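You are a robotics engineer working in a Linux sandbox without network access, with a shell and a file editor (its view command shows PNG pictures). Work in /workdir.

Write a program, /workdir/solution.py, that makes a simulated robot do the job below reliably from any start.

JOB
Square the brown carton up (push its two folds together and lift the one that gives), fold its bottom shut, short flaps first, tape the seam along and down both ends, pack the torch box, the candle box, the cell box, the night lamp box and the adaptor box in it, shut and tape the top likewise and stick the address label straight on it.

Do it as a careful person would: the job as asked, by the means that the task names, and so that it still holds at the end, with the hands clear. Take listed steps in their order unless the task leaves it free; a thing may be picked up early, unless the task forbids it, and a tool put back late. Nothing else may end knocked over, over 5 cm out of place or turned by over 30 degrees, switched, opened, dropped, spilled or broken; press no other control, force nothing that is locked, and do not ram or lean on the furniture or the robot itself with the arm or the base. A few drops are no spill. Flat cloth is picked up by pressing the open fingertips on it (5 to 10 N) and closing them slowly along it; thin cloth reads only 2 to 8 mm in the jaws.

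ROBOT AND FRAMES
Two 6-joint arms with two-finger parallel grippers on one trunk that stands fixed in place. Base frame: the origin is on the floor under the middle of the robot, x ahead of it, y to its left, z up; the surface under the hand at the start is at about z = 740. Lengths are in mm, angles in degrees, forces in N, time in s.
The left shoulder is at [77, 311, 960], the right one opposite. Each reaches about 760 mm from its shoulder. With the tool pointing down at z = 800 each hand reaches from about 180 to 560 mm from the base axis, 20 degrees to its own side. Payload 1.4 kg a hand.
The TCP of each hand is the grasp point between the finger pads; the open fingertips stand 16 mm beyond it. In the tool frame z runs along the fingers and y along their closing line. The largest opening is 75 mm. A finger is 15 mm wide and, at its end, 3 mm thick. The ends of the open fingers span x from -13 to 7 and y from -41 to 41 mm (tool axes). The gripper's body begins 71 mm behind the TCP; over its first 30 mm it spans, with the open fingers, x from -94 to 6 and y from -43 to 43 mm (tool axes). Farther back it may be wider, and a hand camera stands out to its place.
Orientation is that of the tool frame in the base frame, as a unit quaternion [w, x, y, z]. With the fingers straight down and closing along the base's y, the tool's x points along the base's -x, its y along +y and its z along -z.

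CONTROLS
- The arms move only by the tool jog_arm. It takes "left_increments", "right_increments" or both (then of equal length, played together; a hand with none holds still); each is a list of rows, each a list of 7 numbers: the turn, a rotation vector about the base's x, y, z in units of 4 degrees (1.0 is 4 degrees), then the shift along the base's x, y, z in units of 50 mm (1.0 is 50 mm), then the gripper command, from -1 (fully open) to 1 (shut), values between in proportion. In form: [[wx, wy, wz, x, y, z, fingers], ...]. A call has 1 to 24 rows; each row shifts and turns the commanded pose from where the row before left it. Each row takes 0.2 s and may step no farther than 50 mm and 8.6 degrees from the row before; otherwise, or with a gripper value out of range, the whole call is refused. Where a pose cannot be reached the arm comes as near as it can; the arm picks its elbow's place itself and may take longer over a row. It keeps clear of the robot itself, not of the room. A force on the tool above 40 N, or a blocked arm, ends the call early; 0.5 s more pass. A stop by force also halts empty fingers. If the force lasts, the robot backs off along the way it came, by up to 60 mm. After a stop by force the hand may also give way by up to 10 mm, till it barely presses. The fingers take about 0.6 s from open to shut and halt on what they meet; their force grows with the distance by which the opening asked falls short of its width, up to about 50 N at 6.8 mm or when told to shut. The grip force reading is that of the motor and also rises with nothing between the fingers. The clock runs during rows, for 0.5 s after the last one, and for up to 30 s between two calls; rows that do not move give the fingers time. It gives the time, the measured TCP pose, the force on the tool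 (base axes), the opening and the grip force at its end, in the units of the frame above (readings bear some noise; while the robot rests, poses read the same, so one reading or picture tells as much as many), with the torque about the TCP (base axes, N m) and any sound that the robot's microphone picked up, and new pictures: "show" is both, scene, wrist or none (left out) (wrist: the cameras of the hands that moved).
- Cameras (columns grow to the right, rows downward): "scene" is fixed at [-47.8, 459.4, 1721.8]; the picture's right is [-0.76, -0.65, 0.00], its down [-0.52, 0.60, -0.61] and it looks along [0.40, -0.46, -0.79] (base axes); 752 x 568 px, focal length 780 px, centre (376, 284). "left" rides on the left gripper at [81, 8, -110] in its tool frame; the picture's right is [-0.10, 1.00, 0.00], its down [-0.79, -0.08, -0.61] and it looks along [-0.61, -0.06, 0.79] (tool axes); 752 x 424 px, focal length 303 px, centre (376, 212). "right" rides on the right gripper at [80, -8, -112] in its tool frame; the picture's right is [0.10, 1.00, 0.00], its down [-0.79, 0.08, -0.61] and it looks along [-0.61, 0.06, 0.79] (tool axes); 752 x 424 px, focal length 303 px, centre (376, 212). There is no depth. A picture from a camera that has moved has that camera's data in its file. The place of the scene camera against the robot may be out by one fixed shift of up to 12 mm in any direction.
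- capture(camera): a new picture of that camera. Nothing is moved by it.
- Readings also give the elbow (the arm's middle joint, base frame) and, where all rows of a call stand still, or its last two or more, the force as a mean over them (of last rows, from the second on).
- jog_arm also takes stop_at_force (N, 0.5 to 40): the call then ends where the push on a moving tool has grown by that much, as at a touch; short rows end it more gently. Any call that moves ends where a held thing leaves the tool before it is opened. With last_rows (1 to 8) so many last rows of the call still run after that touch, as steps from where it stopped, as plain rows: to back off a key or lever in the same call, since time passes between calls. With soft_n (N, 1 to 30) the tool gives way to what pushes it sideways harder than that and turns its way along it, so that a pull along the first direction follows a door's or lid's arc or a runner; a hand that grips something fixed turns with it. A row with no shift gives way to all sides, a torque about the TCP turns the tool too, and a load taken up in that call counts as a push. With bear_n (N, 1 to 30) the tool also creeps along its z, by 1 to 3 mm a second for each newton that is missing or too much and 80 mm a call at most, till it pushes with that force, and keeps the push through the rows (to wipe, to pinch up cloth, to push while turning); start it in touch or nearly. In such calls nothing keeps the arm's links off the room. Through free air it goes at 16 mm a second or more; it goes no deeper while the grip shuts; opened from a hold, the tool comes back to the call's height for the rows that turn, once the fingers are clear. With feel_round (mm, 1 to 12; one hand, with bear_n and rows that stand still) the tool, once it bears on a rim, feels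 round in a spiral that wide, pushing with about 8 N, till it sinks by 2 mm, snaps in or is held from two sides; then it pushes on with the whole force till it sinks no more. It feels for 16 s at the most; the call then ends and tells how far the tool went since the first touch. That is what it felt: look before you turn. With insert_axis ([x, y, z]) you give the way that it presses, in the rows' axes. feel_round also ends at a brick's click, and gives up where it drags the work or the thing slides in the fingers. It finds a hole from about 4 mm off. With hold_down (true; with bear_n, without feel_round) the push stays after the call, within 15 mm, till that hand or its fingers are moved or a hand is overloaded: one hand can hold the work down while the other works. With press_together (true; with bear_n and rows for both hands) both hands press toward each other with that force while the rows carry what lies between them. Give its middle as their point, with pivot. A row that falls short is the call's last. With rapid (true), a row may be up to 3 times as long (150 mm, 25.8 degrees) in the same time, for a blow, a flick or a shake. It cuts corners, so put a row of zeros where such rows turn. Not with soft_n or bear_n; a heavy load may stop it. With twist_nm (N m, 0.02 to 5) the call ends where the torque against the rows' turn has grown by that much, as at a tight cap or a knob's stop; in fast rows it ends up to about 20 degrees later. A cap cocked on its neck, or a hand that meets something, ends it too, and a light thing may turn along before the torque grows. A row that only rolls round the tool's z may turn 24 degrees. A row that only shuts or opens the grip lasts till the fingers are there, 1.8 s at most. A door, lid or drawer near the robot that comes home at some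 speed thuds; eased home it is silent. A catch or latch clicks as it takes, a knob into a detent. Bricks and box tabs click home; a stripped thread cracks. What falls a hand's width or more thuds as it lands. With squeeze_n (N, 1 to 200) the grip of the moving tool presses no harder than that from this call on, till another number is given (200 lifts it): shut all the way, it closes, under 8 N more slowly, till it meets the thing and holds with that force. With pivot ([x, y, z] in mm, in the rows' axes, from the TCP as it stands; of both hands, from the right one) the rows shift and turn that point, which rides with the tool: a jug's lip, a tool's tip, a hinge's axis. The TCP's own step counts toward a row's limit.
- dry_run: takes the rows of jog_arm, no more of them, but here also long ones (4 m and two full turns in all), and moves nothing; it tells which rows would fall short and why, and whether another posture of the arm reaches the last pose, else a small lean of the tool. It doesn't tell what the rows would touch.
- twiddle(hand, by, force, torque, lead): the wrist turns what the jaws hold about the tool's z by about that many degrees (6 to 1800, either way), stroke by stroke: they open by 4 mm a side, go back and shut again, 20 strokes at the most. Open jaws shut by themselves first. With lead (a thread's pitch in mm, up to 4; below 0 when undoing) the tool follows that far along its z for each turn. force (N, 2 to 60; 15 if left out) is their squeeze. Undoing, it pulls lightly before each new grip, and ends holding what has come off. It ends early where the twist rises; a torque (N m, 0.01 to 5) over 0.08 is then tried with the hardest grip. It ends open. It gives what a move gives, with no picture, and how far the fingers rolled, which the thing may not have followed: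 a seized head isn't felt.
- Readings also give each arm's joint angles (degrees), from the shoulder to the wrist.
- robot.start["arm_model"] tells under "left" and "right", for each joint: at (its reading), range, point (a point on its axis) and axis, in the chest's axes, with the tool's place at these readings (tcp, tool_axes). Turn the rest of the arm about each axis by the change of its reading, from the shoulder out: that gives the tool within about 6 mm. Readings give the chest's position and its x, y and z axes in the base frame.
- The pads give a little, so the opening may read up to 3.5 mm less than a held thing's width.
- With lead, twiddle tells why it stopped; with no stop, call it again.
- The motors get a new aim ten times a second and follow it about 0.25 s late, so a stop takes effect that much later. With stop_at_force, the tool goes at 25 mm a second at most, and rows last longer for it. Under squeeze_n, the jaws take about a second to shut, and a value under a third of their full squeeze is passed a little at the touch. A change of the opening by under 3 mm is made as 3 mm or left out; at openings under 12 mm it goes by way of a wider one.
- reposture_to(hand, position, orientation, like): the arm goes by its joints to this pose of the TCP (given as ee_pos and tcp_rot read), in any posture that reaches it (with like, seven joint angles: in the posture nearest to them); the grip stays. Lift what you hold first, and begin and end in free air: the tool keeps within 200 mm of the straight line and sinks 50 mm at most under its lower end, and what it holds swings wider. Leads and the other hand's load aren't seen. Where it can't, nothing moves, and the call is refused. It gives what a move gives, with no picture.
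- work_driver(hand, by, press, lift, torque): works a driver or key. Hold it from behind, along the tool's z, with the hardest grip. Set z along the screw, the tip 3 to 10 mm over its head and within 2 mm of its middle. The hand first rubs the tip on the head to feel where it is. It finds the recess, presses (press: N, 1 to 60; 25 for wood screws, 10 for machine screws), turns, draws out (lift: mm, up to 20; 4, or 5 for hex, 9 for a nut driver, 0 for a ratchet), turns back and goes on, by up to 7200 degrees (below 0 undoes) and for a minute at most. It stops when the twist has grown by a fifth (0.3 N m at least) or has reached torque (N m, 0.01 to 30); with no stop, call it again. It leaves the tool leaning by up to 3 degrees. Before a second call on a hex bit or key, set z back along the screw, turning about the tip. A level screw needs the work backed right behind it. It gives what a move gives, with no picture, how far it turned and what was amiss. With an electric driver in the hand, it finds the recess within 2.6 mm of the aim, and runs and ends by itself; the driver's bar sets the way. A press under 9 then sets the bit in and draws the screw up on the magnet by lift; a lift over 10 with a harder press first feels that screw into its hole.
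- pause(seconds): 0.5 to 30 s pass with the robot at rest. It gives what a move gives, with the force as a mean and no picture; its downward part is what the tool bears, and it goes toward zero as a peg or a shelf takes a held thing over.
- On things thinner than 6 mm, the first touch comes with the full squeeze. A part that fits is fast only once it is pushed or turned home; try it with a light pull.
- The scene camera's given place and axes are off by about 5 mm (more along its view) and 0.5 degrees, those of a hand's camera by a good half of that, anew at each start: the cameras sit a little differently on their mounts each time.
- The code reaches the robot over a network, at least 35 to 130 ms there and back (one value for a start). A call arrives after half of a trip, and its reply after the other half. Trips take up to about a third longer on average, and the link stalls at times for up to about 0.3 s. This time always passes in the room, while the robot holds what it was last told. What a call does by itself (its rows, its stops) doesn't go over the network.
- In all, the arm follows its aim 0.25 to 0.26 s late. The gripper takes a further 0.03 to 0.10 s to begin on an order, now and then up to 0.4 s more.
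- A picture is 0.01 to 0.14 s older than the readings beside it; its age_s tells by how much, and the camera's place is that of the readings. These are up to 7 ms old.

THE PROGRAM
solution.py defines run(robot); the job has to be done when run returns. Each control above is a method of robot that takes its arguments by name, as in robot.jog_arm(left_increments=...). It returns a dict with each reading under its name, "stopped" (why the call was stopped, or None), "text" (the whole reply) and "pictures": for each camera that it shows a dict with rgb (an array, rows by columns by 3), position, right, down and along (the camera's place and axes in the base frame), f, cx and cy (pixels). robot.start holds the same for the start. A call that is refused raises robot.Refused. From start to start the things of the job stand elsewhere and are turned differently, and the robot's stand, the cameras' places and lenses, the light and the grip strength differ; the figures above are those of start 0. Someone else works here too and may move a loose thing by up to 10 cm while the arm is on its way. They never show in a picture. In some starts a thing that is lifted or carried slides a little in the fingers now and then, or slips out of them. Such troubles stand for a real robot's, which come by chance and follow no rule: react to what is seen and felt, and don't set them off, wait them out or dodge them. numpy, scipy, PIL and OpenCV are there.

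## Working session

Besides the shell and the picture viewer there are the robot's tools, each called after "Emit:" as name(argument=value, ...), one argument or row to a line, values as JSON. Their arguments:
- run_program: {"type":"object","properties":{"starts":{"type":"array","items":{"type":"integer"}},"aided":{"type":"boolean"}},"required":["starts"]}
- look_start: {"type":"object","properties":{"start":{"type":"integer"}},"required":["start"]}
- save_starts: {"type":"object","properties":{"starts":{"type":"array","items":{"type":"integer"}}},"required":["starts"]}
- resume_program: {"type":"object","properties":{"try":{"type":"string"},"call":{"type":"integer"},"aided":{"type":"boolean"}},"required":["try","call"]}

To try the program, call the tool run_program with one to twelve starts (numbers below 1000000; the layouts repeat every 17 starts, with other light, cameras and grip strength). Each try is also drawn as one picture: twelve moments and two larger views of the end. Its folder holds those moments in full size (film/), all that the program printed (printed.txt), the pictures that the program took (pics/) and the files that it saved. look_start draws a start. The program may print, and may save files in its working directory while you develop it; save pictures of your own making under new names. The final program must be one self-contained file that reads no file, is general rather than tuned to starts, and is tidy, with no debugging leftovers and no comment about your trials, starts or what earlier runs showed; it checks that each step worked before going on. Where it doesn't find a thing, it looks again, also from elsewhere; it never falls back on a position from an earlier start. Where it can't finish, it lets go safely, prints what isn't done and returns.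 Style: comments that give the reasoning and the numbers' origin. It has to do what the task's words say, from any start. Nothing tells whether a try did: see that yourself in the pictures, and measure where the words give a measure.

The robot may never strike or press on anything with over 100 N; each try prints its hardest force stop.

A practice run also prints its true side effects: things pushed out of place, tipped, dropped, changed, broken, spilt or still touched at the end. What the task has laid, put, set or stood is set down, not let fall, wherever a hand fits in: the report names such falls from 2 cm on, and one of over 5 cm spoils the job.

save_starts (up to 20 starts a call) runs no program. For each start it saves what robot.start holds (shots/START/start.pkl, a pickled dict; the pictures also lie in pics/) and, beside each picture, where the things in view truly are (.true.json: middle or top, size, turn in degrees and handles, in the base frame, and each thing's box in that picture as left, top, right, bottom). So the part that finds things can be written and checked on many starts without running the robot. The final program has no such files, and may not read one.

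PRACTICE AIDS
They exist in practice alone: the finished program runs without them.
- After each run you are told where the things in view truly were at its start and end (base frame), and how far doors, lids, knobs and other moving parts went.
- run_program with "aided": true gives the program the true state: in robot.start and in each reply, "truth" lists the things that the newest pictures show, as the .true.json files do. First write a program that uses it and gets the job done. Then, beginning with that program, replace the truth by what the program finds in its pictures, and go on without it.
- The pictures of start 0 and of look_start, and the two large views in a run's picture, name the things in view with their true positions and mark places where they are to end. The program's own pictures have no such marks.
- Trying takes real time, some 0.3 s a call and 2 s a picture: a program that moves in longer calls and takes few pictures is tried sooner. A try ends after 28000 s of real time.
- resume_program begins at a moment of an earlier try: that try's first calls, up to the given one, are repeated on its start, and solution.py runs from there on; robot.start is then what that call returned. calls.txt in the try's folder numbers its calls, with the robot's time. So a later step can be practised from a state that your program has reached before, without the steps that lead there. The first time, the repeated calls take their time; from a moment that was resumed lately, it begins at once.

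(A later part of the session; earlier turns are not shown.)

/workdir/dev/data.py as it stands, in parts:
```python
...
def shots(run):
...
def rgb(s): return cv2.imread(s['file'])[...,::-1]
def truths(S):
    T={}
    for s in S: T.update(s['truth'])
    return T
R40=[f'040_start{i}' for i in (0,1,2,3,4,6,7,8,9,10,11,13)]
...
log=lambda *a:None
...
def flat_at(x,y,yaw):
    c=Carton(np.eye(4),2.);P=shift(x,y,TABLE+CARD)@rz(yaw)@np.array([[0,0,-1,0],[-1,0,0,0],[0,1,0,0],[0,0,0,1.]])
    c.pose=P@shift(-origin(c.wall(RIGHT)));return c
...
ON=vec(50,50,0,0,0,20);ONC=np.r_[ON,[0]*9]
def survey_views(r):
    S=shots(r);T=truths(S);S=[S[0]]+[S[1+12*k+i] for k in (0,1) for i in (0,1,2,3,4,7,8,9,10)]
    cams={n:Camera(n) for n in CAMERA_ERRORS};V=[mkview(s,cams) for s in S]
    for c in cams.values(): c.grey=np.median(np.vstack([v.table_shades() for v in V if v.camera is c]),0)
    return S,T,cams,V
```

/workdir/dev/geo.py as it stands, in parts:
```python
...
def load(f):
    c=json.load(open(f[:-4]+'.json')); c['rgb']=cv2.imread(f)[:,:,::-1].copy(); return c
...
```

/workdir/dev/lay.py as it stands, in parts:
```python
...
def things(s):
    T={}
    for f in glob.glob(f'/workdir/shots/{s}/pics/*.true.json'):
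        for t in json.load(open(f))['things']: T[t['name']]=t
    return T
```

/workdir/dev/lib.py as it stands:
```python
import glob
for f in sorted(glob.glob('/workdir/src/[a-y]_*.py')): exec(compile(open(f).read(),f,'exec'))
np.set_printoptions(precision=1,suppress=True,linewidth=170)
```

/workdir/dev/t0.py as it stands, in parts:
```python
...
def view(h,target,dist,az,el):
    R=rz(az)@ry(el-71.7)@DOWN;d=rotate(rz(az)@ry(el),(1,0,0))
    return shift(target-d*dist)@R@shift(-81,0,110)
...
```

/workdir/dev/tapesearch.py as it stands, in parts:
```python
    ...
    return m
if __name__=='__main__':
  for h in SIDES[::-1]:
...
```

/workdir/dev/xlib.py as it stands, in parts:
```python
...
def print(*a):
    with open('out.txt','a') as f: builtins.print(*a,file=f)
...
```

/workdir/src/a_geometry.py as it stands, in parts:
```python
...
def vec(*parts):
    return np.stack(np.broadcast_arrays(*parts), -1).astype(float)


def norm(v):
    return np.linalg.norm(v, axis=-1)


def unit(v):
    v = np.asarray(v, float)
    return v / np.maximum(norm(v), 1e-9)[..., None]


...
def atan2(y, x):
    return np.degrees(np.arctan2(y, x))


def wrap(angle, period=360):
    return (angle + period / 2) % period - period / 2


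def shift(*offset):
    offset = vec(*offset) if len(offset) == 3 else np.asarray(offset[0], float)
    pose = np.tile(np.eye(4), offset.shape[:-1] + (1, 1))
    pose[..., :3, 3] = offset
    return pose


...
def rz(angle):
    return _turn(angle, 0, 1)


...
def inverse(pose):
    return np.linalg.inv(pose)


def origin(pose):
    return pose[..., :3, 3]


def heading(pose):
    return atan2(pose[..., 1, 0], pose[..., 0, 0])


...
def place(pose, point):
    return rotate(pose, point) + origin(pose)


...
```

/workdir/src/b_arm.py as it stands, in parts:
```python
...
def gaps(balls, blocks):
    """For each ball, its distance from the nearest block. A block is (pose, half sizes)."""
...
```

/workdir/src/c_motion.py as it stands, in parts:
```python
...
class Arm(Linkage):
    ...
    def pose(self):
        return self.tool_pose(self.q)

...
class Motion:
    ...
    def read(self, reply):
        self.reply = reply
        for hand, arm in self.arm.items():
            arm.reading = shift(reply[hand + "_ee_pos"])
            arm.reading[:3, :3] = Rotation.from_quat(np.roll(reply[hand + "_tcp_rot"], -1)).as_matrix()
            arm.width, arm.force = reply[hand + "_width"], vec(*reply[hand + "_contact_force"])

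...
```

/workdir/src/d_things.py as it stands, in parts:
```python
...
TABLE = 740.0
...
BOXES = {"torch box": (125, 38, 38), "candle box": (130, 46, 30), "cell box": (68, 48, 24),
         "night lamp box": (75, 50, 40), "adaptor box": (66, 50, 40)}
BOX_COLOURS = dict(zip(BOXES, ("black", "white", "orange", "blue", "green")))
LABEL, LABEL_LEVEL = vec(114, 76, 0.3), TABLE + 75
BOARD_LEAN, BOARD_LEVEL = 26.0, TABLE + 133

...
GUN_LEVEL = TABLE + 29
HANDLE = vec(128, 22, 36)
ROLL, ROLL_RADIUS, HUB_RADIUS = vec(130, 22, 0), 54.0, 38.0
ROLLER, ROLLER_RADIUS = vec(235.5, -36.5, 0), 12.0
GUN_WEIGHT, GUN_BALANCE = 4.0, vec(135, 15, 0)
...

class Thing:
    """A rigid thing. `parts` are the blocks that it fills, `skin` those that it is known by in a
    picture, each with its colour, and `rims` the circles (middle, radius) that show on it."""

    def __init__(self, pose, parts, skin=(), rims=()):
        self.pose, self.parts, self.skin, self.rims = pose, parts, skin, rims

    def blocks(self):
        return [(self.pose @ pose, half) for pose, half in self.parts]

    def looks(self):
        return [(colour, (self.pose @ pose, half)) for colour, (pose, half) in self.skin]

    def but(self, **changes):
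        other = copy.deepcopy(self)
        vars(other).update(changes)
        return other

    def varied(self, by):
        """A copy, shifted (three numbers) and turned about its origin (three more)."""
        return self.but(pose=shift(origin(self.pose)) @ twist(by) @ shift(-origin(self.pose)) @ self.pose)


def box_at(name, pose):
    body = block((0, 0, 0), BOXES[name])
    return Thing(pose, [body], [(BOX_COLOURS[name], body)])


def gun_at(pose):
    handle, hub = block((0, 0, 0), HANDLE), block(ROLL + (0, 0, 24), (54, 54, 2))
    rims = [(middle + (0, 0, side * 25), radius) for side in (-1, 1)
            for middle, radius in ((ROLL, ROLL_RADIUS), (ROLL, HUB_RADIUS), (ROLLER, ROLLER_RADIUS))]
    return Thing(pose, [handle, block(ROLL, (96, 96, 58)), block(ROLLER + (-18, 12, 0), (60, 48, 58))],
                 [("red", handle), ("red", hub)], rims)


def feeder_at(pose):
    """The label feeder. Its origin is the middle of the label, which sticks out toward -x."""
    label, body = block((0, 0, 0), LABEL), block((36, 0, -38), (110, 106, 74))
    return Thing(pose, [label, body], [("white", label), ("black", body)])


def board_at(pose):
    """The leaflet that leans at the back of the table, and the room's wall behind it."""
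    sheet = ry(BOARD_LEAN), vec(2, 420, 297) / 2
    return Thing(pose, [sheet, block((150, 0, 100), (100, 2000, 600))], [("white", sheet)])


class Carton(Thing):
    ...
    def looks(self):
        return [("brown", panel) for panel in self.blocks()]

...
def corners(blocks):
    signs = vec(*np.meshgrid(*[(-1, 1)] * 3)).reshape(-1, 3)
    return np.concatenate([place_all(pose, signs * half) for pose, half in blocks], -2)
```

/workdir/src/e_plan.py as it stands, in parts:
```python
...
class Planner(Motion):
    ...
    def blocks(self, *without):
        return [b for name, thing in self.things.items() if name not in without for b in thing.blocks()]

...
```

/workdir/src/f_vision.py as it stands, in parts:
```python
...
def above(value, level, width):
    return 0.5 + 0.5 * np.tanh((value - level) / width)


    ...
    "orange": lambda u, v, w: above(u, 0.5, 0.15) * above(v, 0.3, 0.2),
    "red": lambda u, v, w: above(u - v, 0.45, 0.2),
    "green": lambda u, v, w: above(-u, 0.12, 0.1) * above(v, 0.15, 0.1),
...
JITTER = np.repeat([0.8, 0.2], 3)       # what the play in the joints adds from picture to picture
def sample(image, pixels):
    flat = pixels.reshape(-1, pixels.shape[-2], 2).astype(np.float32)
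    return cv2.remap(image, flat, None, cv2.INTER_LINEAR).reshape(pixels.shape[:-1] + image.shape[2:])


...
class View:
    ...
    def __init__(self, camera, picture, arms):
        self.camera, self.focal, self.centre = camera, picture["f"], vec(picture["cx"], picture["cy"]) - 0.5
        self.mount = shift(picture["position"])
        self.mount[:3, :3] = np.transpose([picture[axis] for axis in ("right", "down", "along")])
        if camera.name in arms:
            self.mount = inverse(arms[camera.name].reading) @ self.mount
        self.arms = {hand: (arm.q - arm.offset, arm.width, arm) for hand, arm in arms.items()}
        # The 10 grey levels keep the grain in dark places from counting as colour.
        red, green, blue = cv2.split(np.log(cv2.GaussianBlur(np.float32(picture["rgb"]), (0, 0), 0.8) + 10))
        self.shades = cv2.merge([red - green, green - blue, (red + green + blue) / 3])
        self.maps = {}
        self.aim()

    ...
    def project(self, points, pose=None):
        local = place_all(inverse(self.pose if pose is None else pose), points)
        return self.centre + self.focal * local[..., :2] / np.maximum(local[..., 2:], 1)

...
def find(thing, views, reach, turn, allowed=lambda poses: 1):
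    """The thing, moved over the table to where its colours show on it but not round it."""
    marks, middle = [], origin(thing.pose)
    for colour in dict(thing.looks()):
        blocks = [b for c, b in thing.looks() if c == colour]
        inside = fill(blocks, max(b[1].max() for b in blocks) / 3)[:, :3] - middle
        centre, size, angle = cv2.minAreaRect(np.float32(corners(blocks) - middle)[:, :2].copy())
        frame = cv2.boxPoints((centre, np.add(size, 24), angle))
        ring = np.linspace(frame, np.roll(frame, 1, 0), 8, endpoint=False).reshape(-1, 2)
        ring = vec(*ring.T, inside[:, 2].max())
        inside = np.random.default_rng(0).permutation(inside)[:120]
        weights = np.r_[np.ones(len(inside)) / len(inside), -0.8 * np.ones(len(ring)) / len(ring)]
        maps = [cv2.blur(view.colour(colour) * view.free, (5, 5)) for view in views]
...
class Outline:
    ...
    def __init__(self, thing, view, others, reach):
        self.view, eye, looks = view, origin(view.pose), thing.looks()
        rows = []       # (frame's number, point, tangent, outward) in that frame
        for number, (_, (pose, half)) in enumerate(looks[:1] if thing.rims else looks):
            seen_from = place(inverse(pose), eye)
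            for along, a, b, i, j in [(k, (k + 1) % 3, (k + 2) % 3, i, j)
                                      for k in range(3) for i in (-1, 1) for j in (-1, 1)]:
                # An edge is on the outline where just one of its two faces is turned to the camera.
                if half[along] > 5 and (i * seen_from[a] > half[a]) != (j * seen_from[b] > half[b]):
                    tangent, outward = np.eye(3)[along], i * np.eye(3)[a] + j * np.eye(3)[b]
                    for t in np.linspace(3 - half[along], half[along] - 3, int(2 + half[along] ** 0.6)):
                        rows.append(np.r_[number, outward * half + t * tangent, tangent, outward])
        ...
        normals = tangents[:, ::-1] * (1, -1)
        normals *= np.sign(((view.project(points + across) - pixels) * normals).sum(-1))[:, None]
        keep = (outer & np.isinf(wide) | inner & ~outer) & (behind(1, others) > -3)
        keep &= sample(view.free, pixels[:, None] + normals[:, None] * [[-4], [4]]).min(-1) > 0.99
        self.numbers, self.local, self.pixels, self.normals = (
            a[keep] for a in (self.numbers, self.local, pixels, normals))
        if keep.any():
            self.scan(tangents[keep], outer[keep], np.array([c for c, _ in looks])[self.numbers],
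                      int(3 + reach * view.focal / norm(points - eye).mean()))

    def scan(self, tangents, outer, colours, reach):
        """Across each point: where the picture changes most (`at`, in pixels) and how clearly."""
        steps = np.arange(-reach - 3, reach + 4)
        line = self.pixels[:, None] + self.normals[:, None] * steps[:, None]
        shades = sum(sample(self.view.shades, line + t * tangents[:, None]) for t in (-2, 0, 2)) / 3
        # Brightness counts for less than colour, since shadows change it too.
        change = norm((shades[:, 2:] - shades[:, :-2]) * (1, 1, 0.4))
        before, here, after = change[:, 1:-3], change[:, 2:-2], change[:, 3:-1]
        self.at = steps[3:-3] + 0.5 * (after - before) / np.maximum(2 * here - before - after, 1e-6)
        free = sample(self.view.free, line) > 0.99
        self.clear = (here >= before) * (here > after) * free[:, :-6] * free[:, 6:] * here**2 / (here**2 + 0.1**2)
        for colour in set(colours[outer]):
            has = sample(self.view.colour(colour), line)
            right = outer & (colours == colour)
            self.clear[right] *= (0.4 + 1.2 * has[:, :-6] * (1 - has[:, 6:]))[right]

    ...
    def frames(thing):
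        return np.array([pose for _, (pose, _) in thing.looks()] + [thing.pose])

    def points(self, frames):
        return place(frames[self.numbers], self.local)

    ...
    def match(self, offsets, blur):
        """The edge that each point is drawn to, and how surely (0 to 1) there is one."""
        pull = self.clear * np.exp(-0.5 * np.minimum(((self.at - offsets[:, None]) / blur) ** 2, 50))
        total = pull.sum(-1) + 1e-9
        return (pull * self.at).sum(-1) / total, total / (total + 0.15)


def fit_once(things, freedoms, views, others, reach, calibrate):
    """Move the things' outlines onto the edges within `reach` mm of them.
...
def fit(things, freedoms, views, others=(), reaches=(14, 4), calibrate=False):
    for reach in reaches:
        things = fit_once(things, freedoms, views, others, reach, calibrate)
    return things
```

View /tmp/m.png

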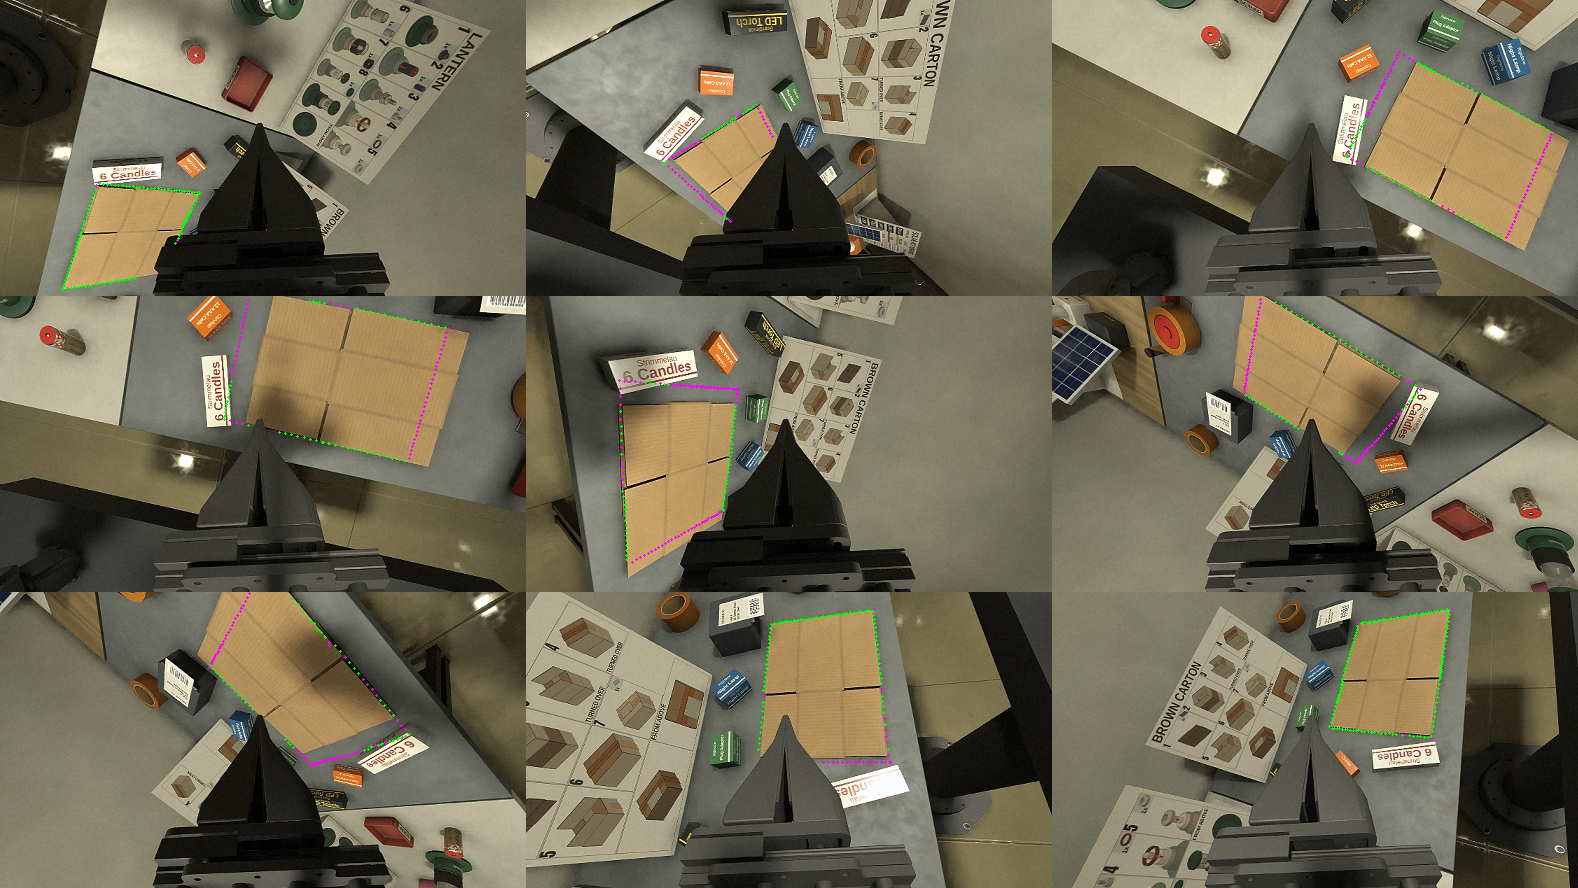

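```bash
cd /workdir; python - <<'EOF'
p='src/f_vision.py';s=open(p).read()
s=s.replace('''                      int(3 + reach * view.focal / norm(points - eye).mean()))

    def scan(self, tangents, outer, colours, reach):
        """Across each point: where the picture changes most (`at`, in pixels) and how clearly."""''','''                      int(3 + reach * view.focal / norm(points - eye).mean()), min(0.4, 2 / reach))

    def scan(self, tangents, outer, colours, reach, stray):
        """Across each point: where the picture changes most (`at`, in pixels) and how clearly.

        An edge where the thing's colour does not end counts by `stray` only."""''').replace('(0.4 + 1.2 * has','(stray + 1.2 * has')
open(p,'w').write(s)
EOF
cat > dev/v5.py <<'EOF'
exec(open('/workdir/dev/lib.py').read());exec(open('/workdir/dev/data.py').read())
import sys
from multiprocessing import Pool
def one(r):
    t0=time.time();S,T,cams,V=survey_views(r)
    c=find(flat_at(400,-50,0),V,(200,250),50)
    c,=fit([c],[ONC],V,(),(60,25,8,4),True);t=T['brown carton']
    G=flat_at(*t['centre'][:2],t['yaw']+90).pose@inverse(c.pose);o=[r[9:],'%.2f'%c.proof]
    TH={'carton':c}
    def free(poses): return gaps(np.concatenate([origin(poses)*(1,1,0)+(0,0,TABLE),np.zeros((len(poses),1))],1),[b for t in TH.values() for b in t.blocks()])>15
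    TH['gun']=find(gun_at(shift(350,-430,GUN_LEVEL)),V,(200,200),40)
    TH['feeder']=find(feeder_at(shift(620,-270,LABEL_LEVEL)),V,(180,200),40)
    TH['board']=find(board_at(shift(760,100,BOARD_LEVEL)),V,(200,250),25)
    for n in BOXES: TH[n]=find(box_at(n,shift(480,120,TABLE+BOXES[n][2]/2)),V,(300,350),90,free)
    for n in list(TH)[1:]:
        TH[n],=fit([TH[n]],[ON],V,[b for m,t in TH.items() if m!=n for b in t.blocks()],(25,8,4))
        P=G@TH[n].pose
        k={'gun':'tape gun','feeder':'address label','board':[k for k in T if 'leaflet' in k and 'carton' in k][0]}.get(n,n);t=T[[m for m in T if m.startswith(k)][0]]
        p=place(P,(94,13,0)) if n=='gun' else origin(P)
        o.append('|%s %s %.0f %.2f'%(n[:4],np.round((p-t['centre'])[:2]).astype(int),wrap(heading(P)-t['yaw'],180 if n in BOXES else 90),TH[n].proof))
    pickle.dump((TH,{n:k.errors for n,k in cams.items()}),open(f'/tmp/{r}.pkl','wb'))
    return ' '.join(o)+' %.0fs'%(time.time()-t0)
print(list(truths(shots(R40[0]))))
print('\n'.join(Pool(2).map(one,R40)))
EOF
export OMP_NUM_THREADS=1 OPENBLAS_NUM_THREADS=1; timeout 500 python dev/v5.py
```

```text
['brown carton', 'torch box', 'brown carton inside', 'candle box', 'cell box', 'night lamp box', 'adaptor box', 'address label', 'leaking battery', 'lantern globe', 'red tape gun', 'screw collar', 'brown carton back wall', 'scrap tray', 'brown carton back bottom flap', 'lantern base', 'brown carton back top flap', 'label feeder', 'carton leaflet', 'brown carton left bottom flap', 'brown carton left wall', 'brown carton front bottom flap', 'brown carton left top flap', 'brown carton front top flap', 'lantern hood', 'brown carton right top flap']multiprocessing.pool.RemoteTraceback: 
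"""
Traceback (most recent call last):
  File "/workdir/dev/v5.py", line 18, in one
    k={'gun':'tape gun','feeder':'address label','board':[k for k in T if 'leaflet' in k and 'carton' in k][0]}.get(n,n);t=T[[m for m in T if m.startswith(k)][0]]
                                                                                                                             ~~~~~~~~~~~~~~~~~~~~~~~~~~~~~~~~~^^^
IndexError: list index out of range
"""

The above exception was the direct cause of the following exception:

Traceback (most recent call last):
  File "/workdir/dev/v5.py", line 24, in <module>
    print('\n'.join(Pool(2).map(one,R40)))
                    ~~~~~~~~~~~^^^^^^^^^
IndexError: list index out of range
```

```bash
cd /workdir; sed -i "s/'gun':'tape gun'/'gun':'red tape gun'/; /^print(list(truths/d" dev/v5.py; export OMP_NUM_THREADS=1 OPENBLAS_NUM_THREADS=1; timeout 500 python dev/v5.py 2>&1 | tail -14
```

```text
"""

The above exception was the direct cause of the following exception:

Traceback (most recent call last):
  File "/workdir/dev/v5.py", line 23, in <module>
    print('\n'.join(Pool(2).map(one,R40)))
                    ~~~~~~~~~~~^^^^^^^^^
IndexError: list index out of range
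```

```bash
cd /workdir; python - <<'EOF'
exec(open('/workdir/dev/lib.py').read());exec(open('/workdir/dev/data.py').read())
for r in R40:
    T=truths(shots(r));print(r[9:],[k for k in ['red tape gun','address label','carton leaflet','label feeder']+list(BOXES) if k not in T],[(k,np.round(T[k]['centre']),T[k].get('size')) for k in T if 'roll' in k])
print(T['carton leaflet'],T['label feeder'],T['red tape gun'])
EOF
python - <<'EOF'
p='/workdir/dev/v5.py';s=open(p).read()
a=s.index("        k={'gun'");b=s.index("        p=place(P")
s=s[:a]+"        t=T.get({'gun':'red tape gun','feeder':'address label','board':'carton leaflet'}.get(n,n),dict(centre=(0,0,0),yaw=0))\n"+s[b:]
open(p,'w').write(s)
EOF
export OMP_NUM_THREADS=1 OPENBLAS_NUM_THREADS=1; timeout 500 python dev/v5.py 2>&1 | tail -14
```

```text
0 [] []
1 [] [('spare roll of tape', array([ 735., -300.,  764.]), [112.0, 107.0, 48.0])]
2 ['carton leaflet', 'label feeder'] []
3 ['carton leaflet'] []
4 [] []
6 [] []
7 ['carton leaflet', 'label feeder'] []
8 [] []
9 ['carton leaflet'] []
10 ['carton leaflet', 'label feeder'] []
11 ['carton leaflet', 'label feeder'] []
13 ['carton leaflet', 'label feeder'] []
0 0.98 |gun [ 1 -1] -1 0.87 |feed [-8  1] 0 0.77 |boar [-27  -6] -0 0.82 |torc [4 2] -1 0.88 |cand [2 3] -0 0.88 |cell [3 0] -0 0.99 |nigh [ 3 -1] -1 0.96 |adap [ 2 -1] -0 0.96 7s
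1 0.95 |gun [-1 -3] 4 0.78 |feed [-3  0] 2 0.61 |boar [-21   0] -1 0.59 |torc [ 263 -532] -81 0.79 |cand [0 1] -0 0.92 |cell [0 1] 0 0.97 |nigh [1 1] 0 0.93 |adap [0 0] -1 0.99 7s
2 0.97 |gun [ 6 -2] 4 0.82 |feed [-1  5] 1 0.72 |boar [984 151] -0 0.19 |torc [0 1] 0 0.93 |cand [-1  0] 0 0.83 |cell [-1  1] -0 0.98 |nigh [0 1] -0 0.91 |adap [1 2] -0 0.96 7s
3 0.98 |gun [ 1 -4] 4 0.84 |feed [-6  3] 1 0.73 |boar [804  51] -9 0.33 |torc [  5 -15] 21 0.57 |cand [2 2] -1 0.91 |cell [2 0] -1 0.98 |nigh [ 2 -1] 0 0.89 |adap [ 2 -1] -0 0.94 7s
4 0.96 |gun [ 0 -3] 1 0.83 |feed [-3  1] 2 0.62 |boar [170  54] 9 0.19 |torc [ 189 -571] -52 0.78 |cand [2 1] -0 0.95 |cell [3 0] -1 0.99 |nigh [ 1 -2] -1 0.99 |adap [ 2 -1] -1 0.98 7s
6 0.96 |gun [-1 -2] -0 0.84 |feed [-3  3] 0 0.73 |boar [-27  -3] -0 0.85 |torc [2 1] 0 0.81 |cand [1 2] -1 0.88 |cell [ 3 -1] -1 0.97 |nigh [ 2 -1] -0 0.97 |adap [ 0 -2] -1 0.98 7s
7 0.99 |gun [ 6 -2] 2 0.92 |feed [-3  1] 1 0.78 |boar [838 -75] 2 0.84 |torc [-289 -163] -87 0.33 |cand [0 1] -0 0.91 |cell [-1  0] -0 0.98 |nigh [0 0] -0 0.95 |adap [-1  1] -1 0.98 7s
8 0.97 |gun [ 0 -3] 1 0.84 |feed [-5  0] 0 0.63 |boar [-27  -3] -1 0.83 |torc [ 242 -474] -39 0.79 |cand [2 1] -1 0.94 |cell [3 0] -0 0.98 |nigh [ 3 -1] -0 0.99 |adap [ 3 -1] -0 0.98 7s
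9 0.98 |gun [ 2 -1] -0 0.89 |feed [-4  3] 1 0.78 |boar [725 -29] 0 0.84 |torc [ 5 -2] -4 0.68 |cand [0 1] -1 0.93 |cell [1 0] -0 0.98 |nigh [ 0 -1] -0 0.97 |adap [0 0] 0 0.99 7s
10 0.98 |gun [ 8 -1] 3 0.90 |feed [-6  6] 1 0.80 |boar [822  30] -0 0.84 |torc [-3  1] 0 0.90 |cand [-2  0] 0 0.90 |cell [-2  2] 1 0.99 |nigh [-5  2] 1 0.92 |adap [0 3] 0 0.96 7s
11 0.98 |gun [ 5 -2] 1 0.88 |feed [-5  5] 1 0.77 |boar [824  70] 0 0.84 |torc [-118 -524] 48 0.32 |cand [1 0] 0 0.90 |cell [0 0] -1 0.99 |nigh [0 1] -0 0.95 |adap [-2 -1] 1 0.97 7s
13 0.98 |gun [ 5 -2] 1 0.92 |feed [-6  4] 1 0.82 |boar [815  43] -1 0.85 |torc [-1  0] -0 0.94 |cand [1 2] 0 0.91 |cell [0 1] 0 1.00 |nigh [-1  2] -0 0.94 |adap [-1  1] 0 0.97 7sTraceback (most recent call last):
  File "<stdin>", line 4, in <module>
KeyError: 'carton leaflet'
```

```bash
cd /workdir; cat >> dev/data.py <<'EOF'
def surveyed(r):
    S,T,cams,V=survey_views(r);TH,E=pickle.load(open(f'/tmp/{r}.pkl','rb'))
    for n,k in cams.items(): k.errors=E[n]
    for v in V: v.aim()
    return S,T,cams,V,TH
def wire(im,v,blocks,scale=1,col=(0,255,0),off=(0,0)):
    for b in blocks:
        P=np.int32(np.round(((v.project(corners([b]))+.5)*scale-.5-off)*16))
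        for i in range(8):
            for k in (1,2,4):
                if not i&k: cv2.line(im,P[i].tolist(),P[i|k].tolist(),col,1,cv2.LINE_AA,4)
def closeups(V,S,pt,size,px,blocks=(),n=99):
    o=[]
    for v,s in zip(V,S):
        p=v.project(np.array([pt]))[0];z=place(inverse(v.pose),pt)[2]
        if z>50 and 40<p[0]<712 and 30<p[1]<v.free.shape[0]-30 and v.free[int(p[1]),int(p[0])]:
            k=px/(size*v.focal/z);off=(p+.5)*k-px/2;im=cv2.warpAffine(cv2.imread(s['file']),np.array([[k,0,(k-1)/2-off[0]],[0,k,(k-1)/2-off[1]]]),(px,px),flags=cv2.INTER_CUBIC)
            im=np.uint8(255*(im/255.)**.7);wire(im,v,blocks,k,off=off);o.append((z,im))
    return [im for z,im in sorted(o,key=lambda a:a[0])[:n]]
def sheet(ims,cols,out='/tmp/m.png'):
    ims=list(ims)
    while len(ims)%cols: ims.append(ims[0]*0)
    cv2.imwrite(out,np.vstack([np.hstack(ims[i:i+cols]) for i in range(0,len(ims),cols)]))
EOF
cat > dev/v4.py <<'EOF'
exec(open('/workdir/dev/lib.py').read());exec(open('/workdir/dev/data.py').read())
A=[];B=[]
for r in ('040_start9','040_start4'):
    S,T,cams,V,TH=surveyed(r)
    A+=closeups(V,S,place(TH['feeder'].pose,(20,0,-20)),230,400,[b for _,b in TH['feeder'].looks()],2)
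    B+=closeups(V,S,place(TH['gun'].pose,(100,0,0)),380,400,[b for _,b in TH['gun'].looks()],2)
sheet(A+B,4)
EOF
timeout 200 python dev/v4.py
```

```text
(no output)
```

View /tmp/m.png

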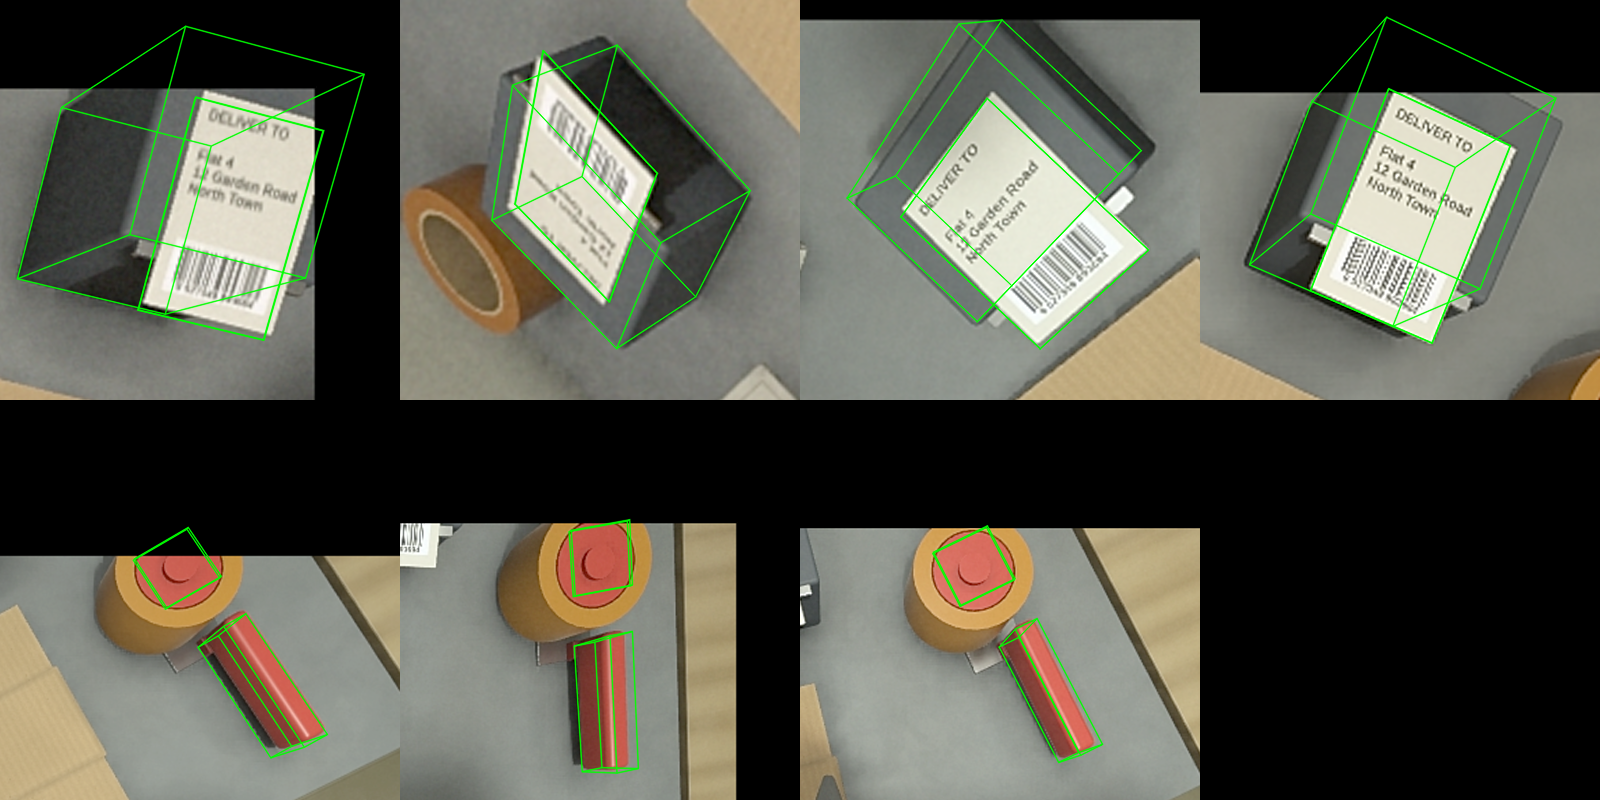

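```bash
cd /workdir; cat > dev/v6.py <<'EOF'
exec(open('/workdir/dev/lib.py').read());exec(open('/workdir/dev/data.py').read())
from multiprocessing import Pool
class Soft(Thing):
    def varied(s,by):
        o=Thing.varied(s,by);k=6;o.skin=list(o.skin);o.rims=list(o.rims)
        for i,(c,(p,h)) in enumerate(s.skin): o.skin[i]=(c,(p@shift(by[k:k+3]),h+by[k+3:k+6]));k+=6
        for i,(m,r) in enumerate(s.rims): o.rims[i]=(m+by[k:k+3],r+by[k+3]);k+=4
        return o
def one(r):
    S,T,cams,V,TH=surveyed(r);t=T['brown carton'];G=inverse(flat_at(*t['centre'][:2],t['yaw']+90).pose@inverse(TH['carton'].pose));o={}
    t=T['address label'];f=feeder_at(G@shift(*t['centre'][:2],815)@rz(wrap(t['yaw'],90)));f.__class__=Soft
    f,=fit([f],[np.r_[[0]*6,3,3,2,3,3,0,5,3,2,5,5,2]],V,(),(10,4,3));o['f']=np.r_[[np.r_[origin(p),2*h] for c,(p,h) in f.skin]].ravel().tolist()+[f.proof*100]
    t=T['red tape gun'];g=gun_at(G@shift(*t['centre'][:2],GUN_LEVEL)@rz(wrap(t['yaw'],90))@shift(-94,-13,0));g.__class__=Soft
    g,=fit([g],[np.r_[[0]*6,[3]*6,[0]*6,[3]*24]],V,(),(8,4,3));o['g']=np.r_[origin(g.skin[0][1][0]),2*g.skin[0][1][1],np.ravel([np.r_[m,r] for m,r in g.rims[3:]]),g.proof*100]
    if TH['board'].proof>.8:
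        b=TH['board'];b.__class__=Soft;b,=fit([b],[np.r_[20,20,20,0,8,5,0,0,0,0,10,10]],V,(),(20,8,4));o['b']=np.r_[origin(b.pose)[2],atan2(b.pose[0,2],b.pose[2,2])+26,2*b.skin[0][1][1],b.proof*100]
    return o
R=Pool(2).map(one,R40)
for k in 'fgb':
    X=np.array([o[k] for o in R if k in o]);print(k,np.median(X,0),'\n ',X.std(0))
EOF
export OMP_NUM_THREADS=1 OPENBLAS_NUM_THREADS=1; timeout 400 python dev/v6.py
cat > dev/v4.py <<'EOF'
exec(open('/workdir/dev/lib.py').read());exec(open('/workdir/dev/data.py').read())
A=[]
for r in (1,3,4,7,8,11):
    S,T,cams,V,TH=surveyed(f'040_start{r}');t=T['torch box']
    I=closeups(V,S,vec(*t['centre']),220,200,[],8);A+=I+[I[0]*0]*(8-len(I))
sheet(A,8)
EOF
timeout 200 python dev/v4.py
```

```text
f [ -0.1  -0.4  -3.4 114.   76.    0.3  30.8   3.6 -39.2 110.  106.   74.   77.8] 
  [1.4 1.8 1.2 0.  0.  0.  1.3 2.1 1.4 0.  0.  0.  5. ]
g [  5.8  -4.9  -3.2 128.   22.   36.  130.   22.   25.   54.  130.   22.   25.   38.  235.5 -36.5  25.   12.   94.4] 
  [0.8 1.2 1.9 0.  0.  0.  0.  0.  0.  0.  0.  0.  0.  0.  0.  0.  0.  0.  2.7]
b [872.4  30.8   2.  420.  297.   96.2] 
  [1.2 0.3 0.  0.  0.  1.7]
```

View /tmp/m.png

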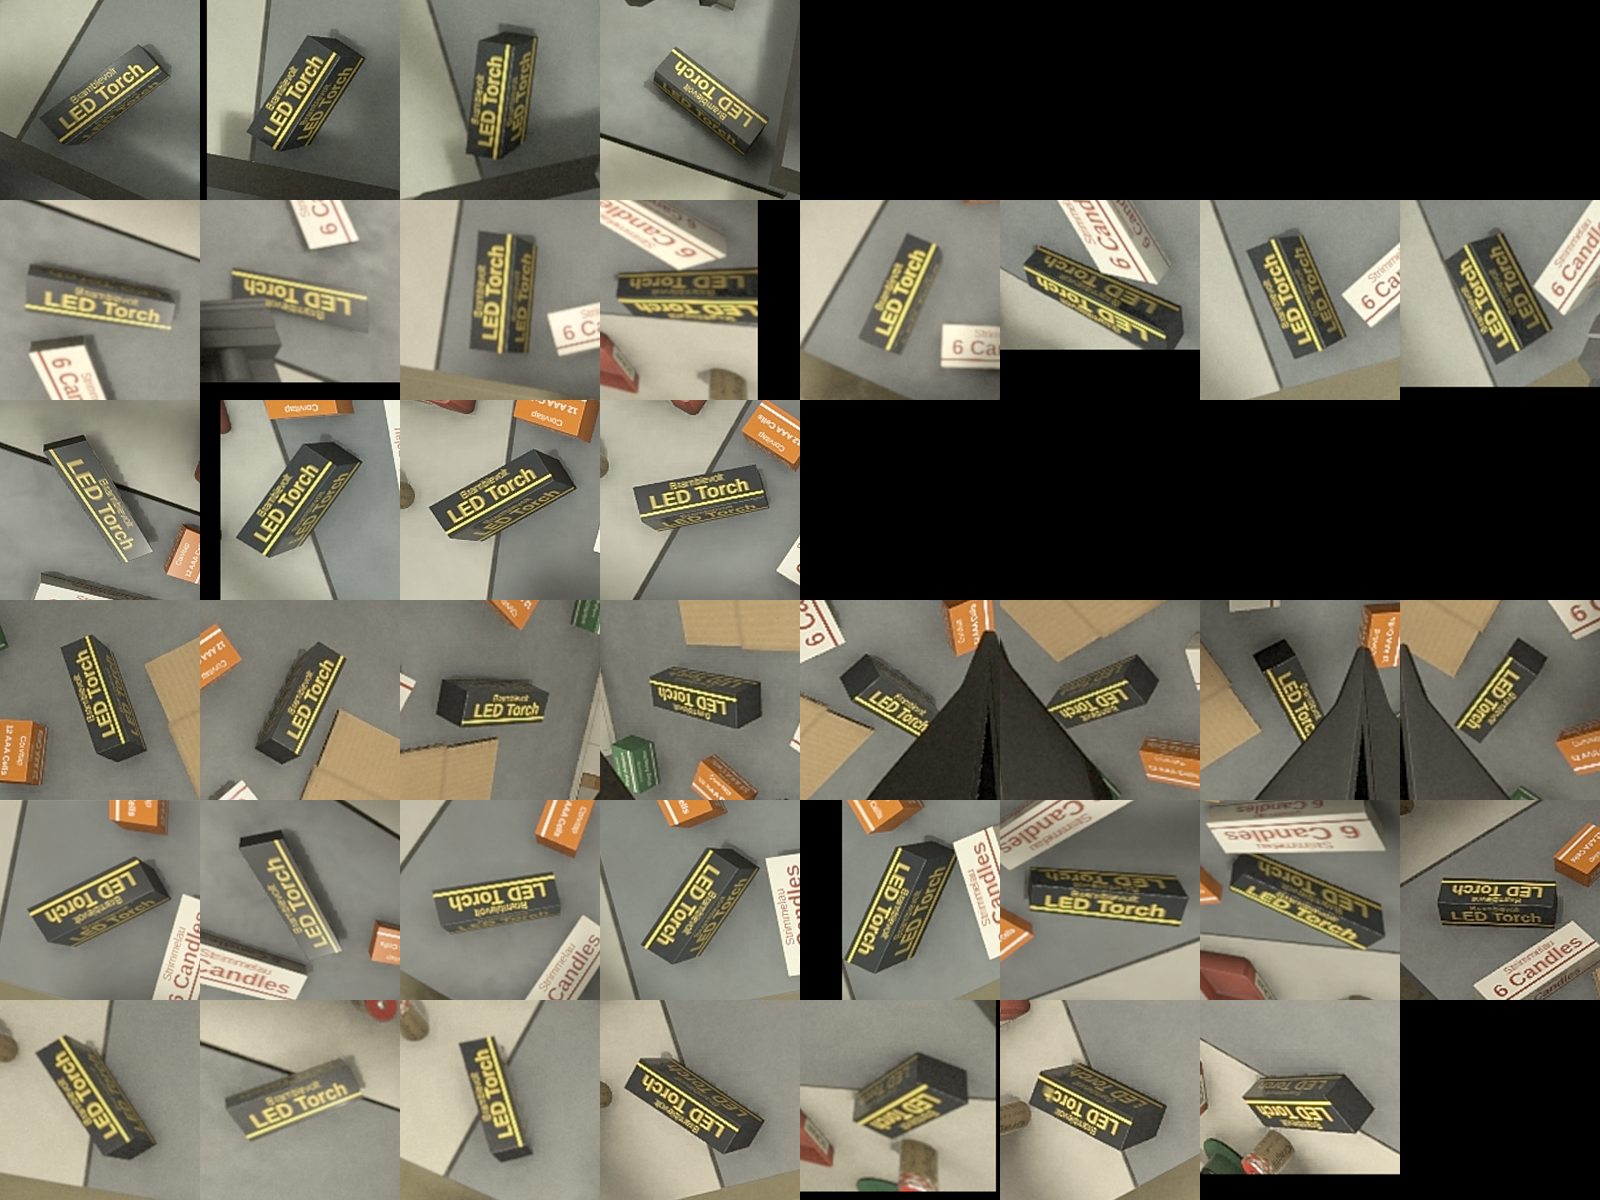

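```bash
cd /workdir; python - <<'EOF'
p='src/d_things.py';s=open(p).read()
a=s.index('class Thing:');b=s.index('    def but(')
s=s[:a]+'''class Thing:
    """A rigid thing, made of the blocks `parts`. In a picture it is found by its `marks` and
    measured by the outline of its `skin`, both lists of (colour, block), and by its `rims`, which
    are circles (middle, radius)."""

    def __init__(self, pose, parts, skin=(), marks=(), rims=()):
        self.pose, self.parts, self.skin, self.marks, self.rims = pose, parts, skin, marks, rims

    def blocks(self):
        return [(self.pose @ pose, half) for pose, half in self.parts]

    def looks(self):
        return [(colour, (self.pose @ pose, half)) for colour, (pose, half) in self.skin]

'''+s[b:]
s=s.replace('''    return Thing(pose, [body], [(BOX_COLOURS[name], body)])''','''    colour = BOX_COLOURS[name]      # much else is black, so that box is known by its print
    return Thing(pose, [body], [(colour, body)], [("yellow" if colour == "black" else colour, body)])''')
s=s.replace('''[("red", handle), ("red", hub)], rims)''','''[("red", handle)], [("red", handle), ("red", hub)], rims)''')
s=s.replace('26.0, TABLE + 133','30.0, TABLE + 133')
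open(p,'w').write(s)
p='src/f_vision.py';s=open(p).read()
s=s.replace('''    for colour in dict(thing.looks()):
        blocks = [b for c, b in thing.looks() if c == colour]''','''    looks = thing.but(skin=thing.marks or thing.skin).looks()
    for colour in dict(looks):
        blocks = [b for c, b in looks if c == colour]''').replace('enumerate(looks[:1] if thing.rims else looks)','enumerate(looks)')
s=s.replace('''    "red": lambda''','''    "yellow": lambda u, v, w: above(v - 2 * np.abs(u - 0.04), 0.3, 0.08),
    "red": lambda''')
s=s.replace('''        red, green, blue = cv2.split(np.log(cv2.GaussianBlur(np.float32(picture["rgb"]), (0, 0), 0.8) + 10))
''','''        self.rgb = cv2.GaussianBlur(np.float32(picture["rgb"]), (0, 0), 0.8)
        red, green, blue = cv2.split(np.log(self.rgb + 10))
''')
a=s.index('        shades = sum(sample(self.view.shades');b=s.index('        free = sample(self.view.free, line)')
s=s[:a]+'''        shades, rgb = (sum(sample(image, line + t * tangents[:, None]) for t in (-2, 0, 2)) / 3
                       for image in (self.view.shades, self.view.rgb))
        change = norm(rgb[:, 2:] - rgb[:, :-2])
        before, here, after = change[:, 1:-3], change[:, 2:-2], change[:, 3:-1]
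        self.at = steps[3:-3] + 0.5 * (after - before) / np.maximum(2 * here - before - after, 1e-6)
        # Brightness counts for less than colour, since shadows change it too.
        contrast = norm((shades[:, 4:-2] - shades[:, 2:-4]) * (1, 1, 0.4))
'''+s[b:]
s=s.replace('''* free[:, 6:] * here**2 / (here**2 + 0.1**2)''','''* free[:, 6:] / (1 + 0.01 / (contrast**2 + 1e-9))''')
open(p,'w').write(s)
EOF
cat > dev/v6.py <<'EOF'
exec(open('/workdir/dev/lib.py').read());exec(open('/workdir/dev/data.py').read())
from multiprocessing import Pool
def residuals(names,things):
    """rows: name, frame number, local point, local across, residual mm, residual px"""
    o=[]
    for l,off in fit_once.lines:
        e,su=l.match(off,2.5 if names[things.index(l.thing)] in('gun','feeder') else 1.2);F=l.frames(l.thing);P=l.points(F);v=l.view
        J=np.stack([((v.project(P+F[l.numbers][:,:3,k])-l.pixels)*l.normals).sum(1) for k in range(3)],1)
        for i in np.nonzero(su>.5)[0]: o.append((names[things.index(l.thing)],l.numbers[i],l.local[i],J[i],(e-off)[i]))
    return o
def one(r):
    S,T,cams,V,TH=surveyed(r);t=T['brown carton'];TH={'carton':flat_at(*t['centre'][:2],t['yaw']+90)}
    for n in BOXES: TH[n]=box_at(n,shift(T[n]['centre'])@rz(T[n]['yaw']))
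    fit(list(TH.values()),[ONC*0]+[ON*0]*5,V,(),(14,6,4),True)
    t=T['address label'];TH['feeder']=feeder_at(shift(*t['centre'][:2],815)@rz(wrap(t['yaw'],90)))
    t=T['red tape gun'];TH['gun']=gun_at(shift(*t['centre'][:2],GUN_LEVEL)@rz(wrap(t['yaw'],90))@shift(-94,-13,0))
    L=list(TH.values());JITTER[:]=np.repeat([.3,.08],3);fit_once(L,[ONC*0]+[ON*0]*7,V,(),8,False);JITTER[:]=np.repeat([.8,.2],3)
    return residuals(list(TH),L)
def report(R):
  for n in ['carton']+list(BOXES):
    X=[x[4] for x in R if x[0]==n]
    if X: print(n,'outward px %.2f'%np.median(X),end='; ')
  print()
  for n,k,half in (('feeder',0,LABEL/2),('feeder',1,feeder_at(np.eye(4)).skin[1][1][1]),('gun',0,gun_at(np.eye(4)).skin[0][1][1])):
    X=[x for x in R if x[0]==n and x[1]==k];A=np.array([np.r_[x[3],x[3]*np.sign(x[2])*(np.abs(x[2])>half-.01)] for x in X]);b=np.array([x[4] for x in X])
    if not X: continue
    u=optimize.least_squares(lambda u:np.r_[A@u-b,u*.3],np.zeros(6),loss='cauchy').x;print(n,k,len(b),'shift',u[:3],'size',2*(half+u[3:]),'mad %.2f'%np.median(abs(A@u-b)))
  for m,rad in gun_at(np.eye(4)).rims:
    X=[x for x in R if x[0]=='gun' and x[1]<0 and abs(norm(x[2]-m)-rad)<.01]
    if len(X)>10:
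        A=np.array([np.r_[x[3],x[3]@unit(x[2]-m)] for x in X]);b=np.array([x[4] for x in X]);u=optimize.least_squares(lambda u:np.r_[A@u-b,u*.3],np.zeros(4),loss='cauchy').x;print('rim',len(b),m+u[:3],round(rad+u[3],1),'mad %.2f'%np.median(abs(A@u-b)))
if __name__=='__main__': report(sum(Pool(2).map(one,R40),[]))
EOF
export OMP_NUM_THREADS=1 OPENBLAS_NUM_THREADS=1; timeout 250 python dev/v5.py | cut -c1-150; timeout 250 python dev/v6.py
```

```text
0 0.98 |gun [ 0 -1] -1 0.93 |feed [-7  1] 1 0.76 |boar [-21  -4] -0 0.94 |torc [4 3] -1 0.90 |cand [2 4] -0 0.84 |cell [3 2] 0 0.94 |nigh [2 0] -1 0.9
1 0.96 |gun [ 0 -4] 4 0.83 |feed [-2 -1] 2 0.65 |boar [ 61 -45] -30 0.22 |torc [0 2] 0 0.86 |cand [0 2] -0 0.90 |cell [1 1] 0 0.95 |nigh [1 2] 0 0.92 
2 0.98 |gun [ 6 -1] 2 0.90 |feed [0 6] 2 0.71 |boar [796 120] -0 0.98 |torc [-1  2] 0 0.93 |cand [-1  1] 0 0.77 |cell [-1  2] 0 0.93 |nigh [0 2] -0 0.
3 0.98 |gun [ 0 -4] 4 0.85 |feed [-4  2] 1 0.71 |boar [796  56] -4 0.47 |torc [1 3] -1 0.91 |cand [1 3] -1 0.83 |cell [1 1] -1 0.97 |nigh [2 0] -0 0.9
4 0.97 |gun [ 0 -3] 0 0.92 |feed [-2  2] 2 0.69 |boar [-22  -4] -0 0.95 |torc [3 2] -1 0.97 |cand [2 2] -0 0.92 |cell [3 1] -1 0.98 |nigh [ 1 -2] -1 0
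6 0.98 |gun [ 0 -2] -0 0.89 |feed [-1  4] -0 0.71 |boar [-21  -3] -1 0.90 |torc [2 2] -0 0.95 |cand [0 3] -1 0.83 |cell [3 1] -1 0.94 |nigh [1 1] -0 0
7 0.99 |gun [ 6 -3] 2 0.93 |feed [-2  3] 1 0.78 |boar [843 -74] 2 0.97 |torc [-1  3] 0 0.98 |cand [-1  2] -0 0.87 |cell [-2  3] -0 0.90 |nigh [-1  3] 
8 0.97 |gun [ 0 -3] 1 0.89 |feed [-5  2] 1 0.67 |boar [-22  -2] -1 0.95 |torc [3 2] -1 0.94 |cand [2 2] -1 0.89 |cell [3 1] -0 0.95 |nigh [ 2 -1] -1 0
9 0.98 |gun [ 1 -2] 1 0.92 |feed [-4  3] 1 0.77 |boar [731 -29] -0 0.95 |torc [1 2] 0 0.86 |cand [0 2] -1 0.87 |cell [1 2] -0 0.94 |nigh [0 1] -0 0.97
10 0.99 |gun [ 7 -1] 2 0.91 |feed [-5  6] 2 0.80 |boar [830  31] -1 0.69 |torc [-3  1] -0 0.92 |cand [-2  1] 0 0.86 |cell [-2  3] 0 0.96 |nigh [-5  2]
11 0.98 |gun [ 4 -2] 1 0.93 |feed [-4  4] 1 0.75 |boar [830  72] 0 0.96 |torc [0 2] -0 0.96 |cand [0 2] -0 0.87 |cell [0 1] -1 0.94 |nigh [0 2] -0 0.9
13 0.98 |gun [ 4 -2] 2 0.93 |feed [-5  4] 1 0.81 |boar [822  44] -1 0.97 |torc [-1  1] -1 0.96 |cand [0 3] 0 0.89 |cell [-1  2] -0 0.95 |nigh [-1  2] 
carton outward px 0.11; torch box outward px -0.23; candle box outward px -0.15; cell box outward px -0.18; night lamp box outward px -0.21; adaptor box outward px -0.15; 
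feeder 0 2026 shift [-0.3 -0.6  0.2] size [114.6  76.7   0.7] mad 0.31
feeder 1 5647 shift [-3.8  0.2 -0.5] size [108.6 112.7  73.6] mad 0.41
gun 0 3233 shift [ 4.6 -2.7 -1.5] size [127.2  19.1  37. ] mad 0.59
rim 3106 [129.8  22.2  25.2] 54.0 mad 0.40
rim 2372 [129.9  22.   25. ] 37.2 mad 0.46
rim 927 [234.9 -37.4  25.2] 12.2 mad 0.45
```

```bash
cd /workdir
sed -i 's/block((36, 0, -38), (110, 106, 74))/block((32, 0, -38), (109, 113, 74))/; s/54.0, 38.0/54.0, 37.3/; s/vec(235.5, -36.5, 0), 12.0/vec(235, -37.4, 0), 12.0/' src/d_things.py
cat > dev/v4.py <<'EOF'
exec(open('/workdir/dev/lib.py').read());exec(open('/workdir/dev/data.py').read())
A=[]
for r in (0,1,6,8):
    S,T,cams,V,TH=surveyed(f'040_start{r}');t=T['brown carton'];G=inverse(flat_at(*t['centre'][:2],t['yaw']+90).pose@inverse(TH['carton'].pose))
    t=T['red tape gun'];g=gun_at(G@shift(*t['centre'][:2],GUN_LEVEL)@rz(wrap(t['yaw'],90))@shift(-94,-13,0))
    A+=closeups(V,S,place(g.pose,(95,0,0)),370,520,[b for _,b in g.looks()],2 if r in(0,6) else 1)
print(t)
sheet(A,3)
EOF
timeout 200 python dev/v4.py
```

```text
{'name': 'red tape gun', 'centre': [420.0, -335.0, 769.0], 'size': [307.0, 125.0, 58.0], 'yaw': -11.0, 'tilt': 0, 'foot_top_z': [740.0, 798.0], 'handles': [[325.0, -335.0, 769.0]]}
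```

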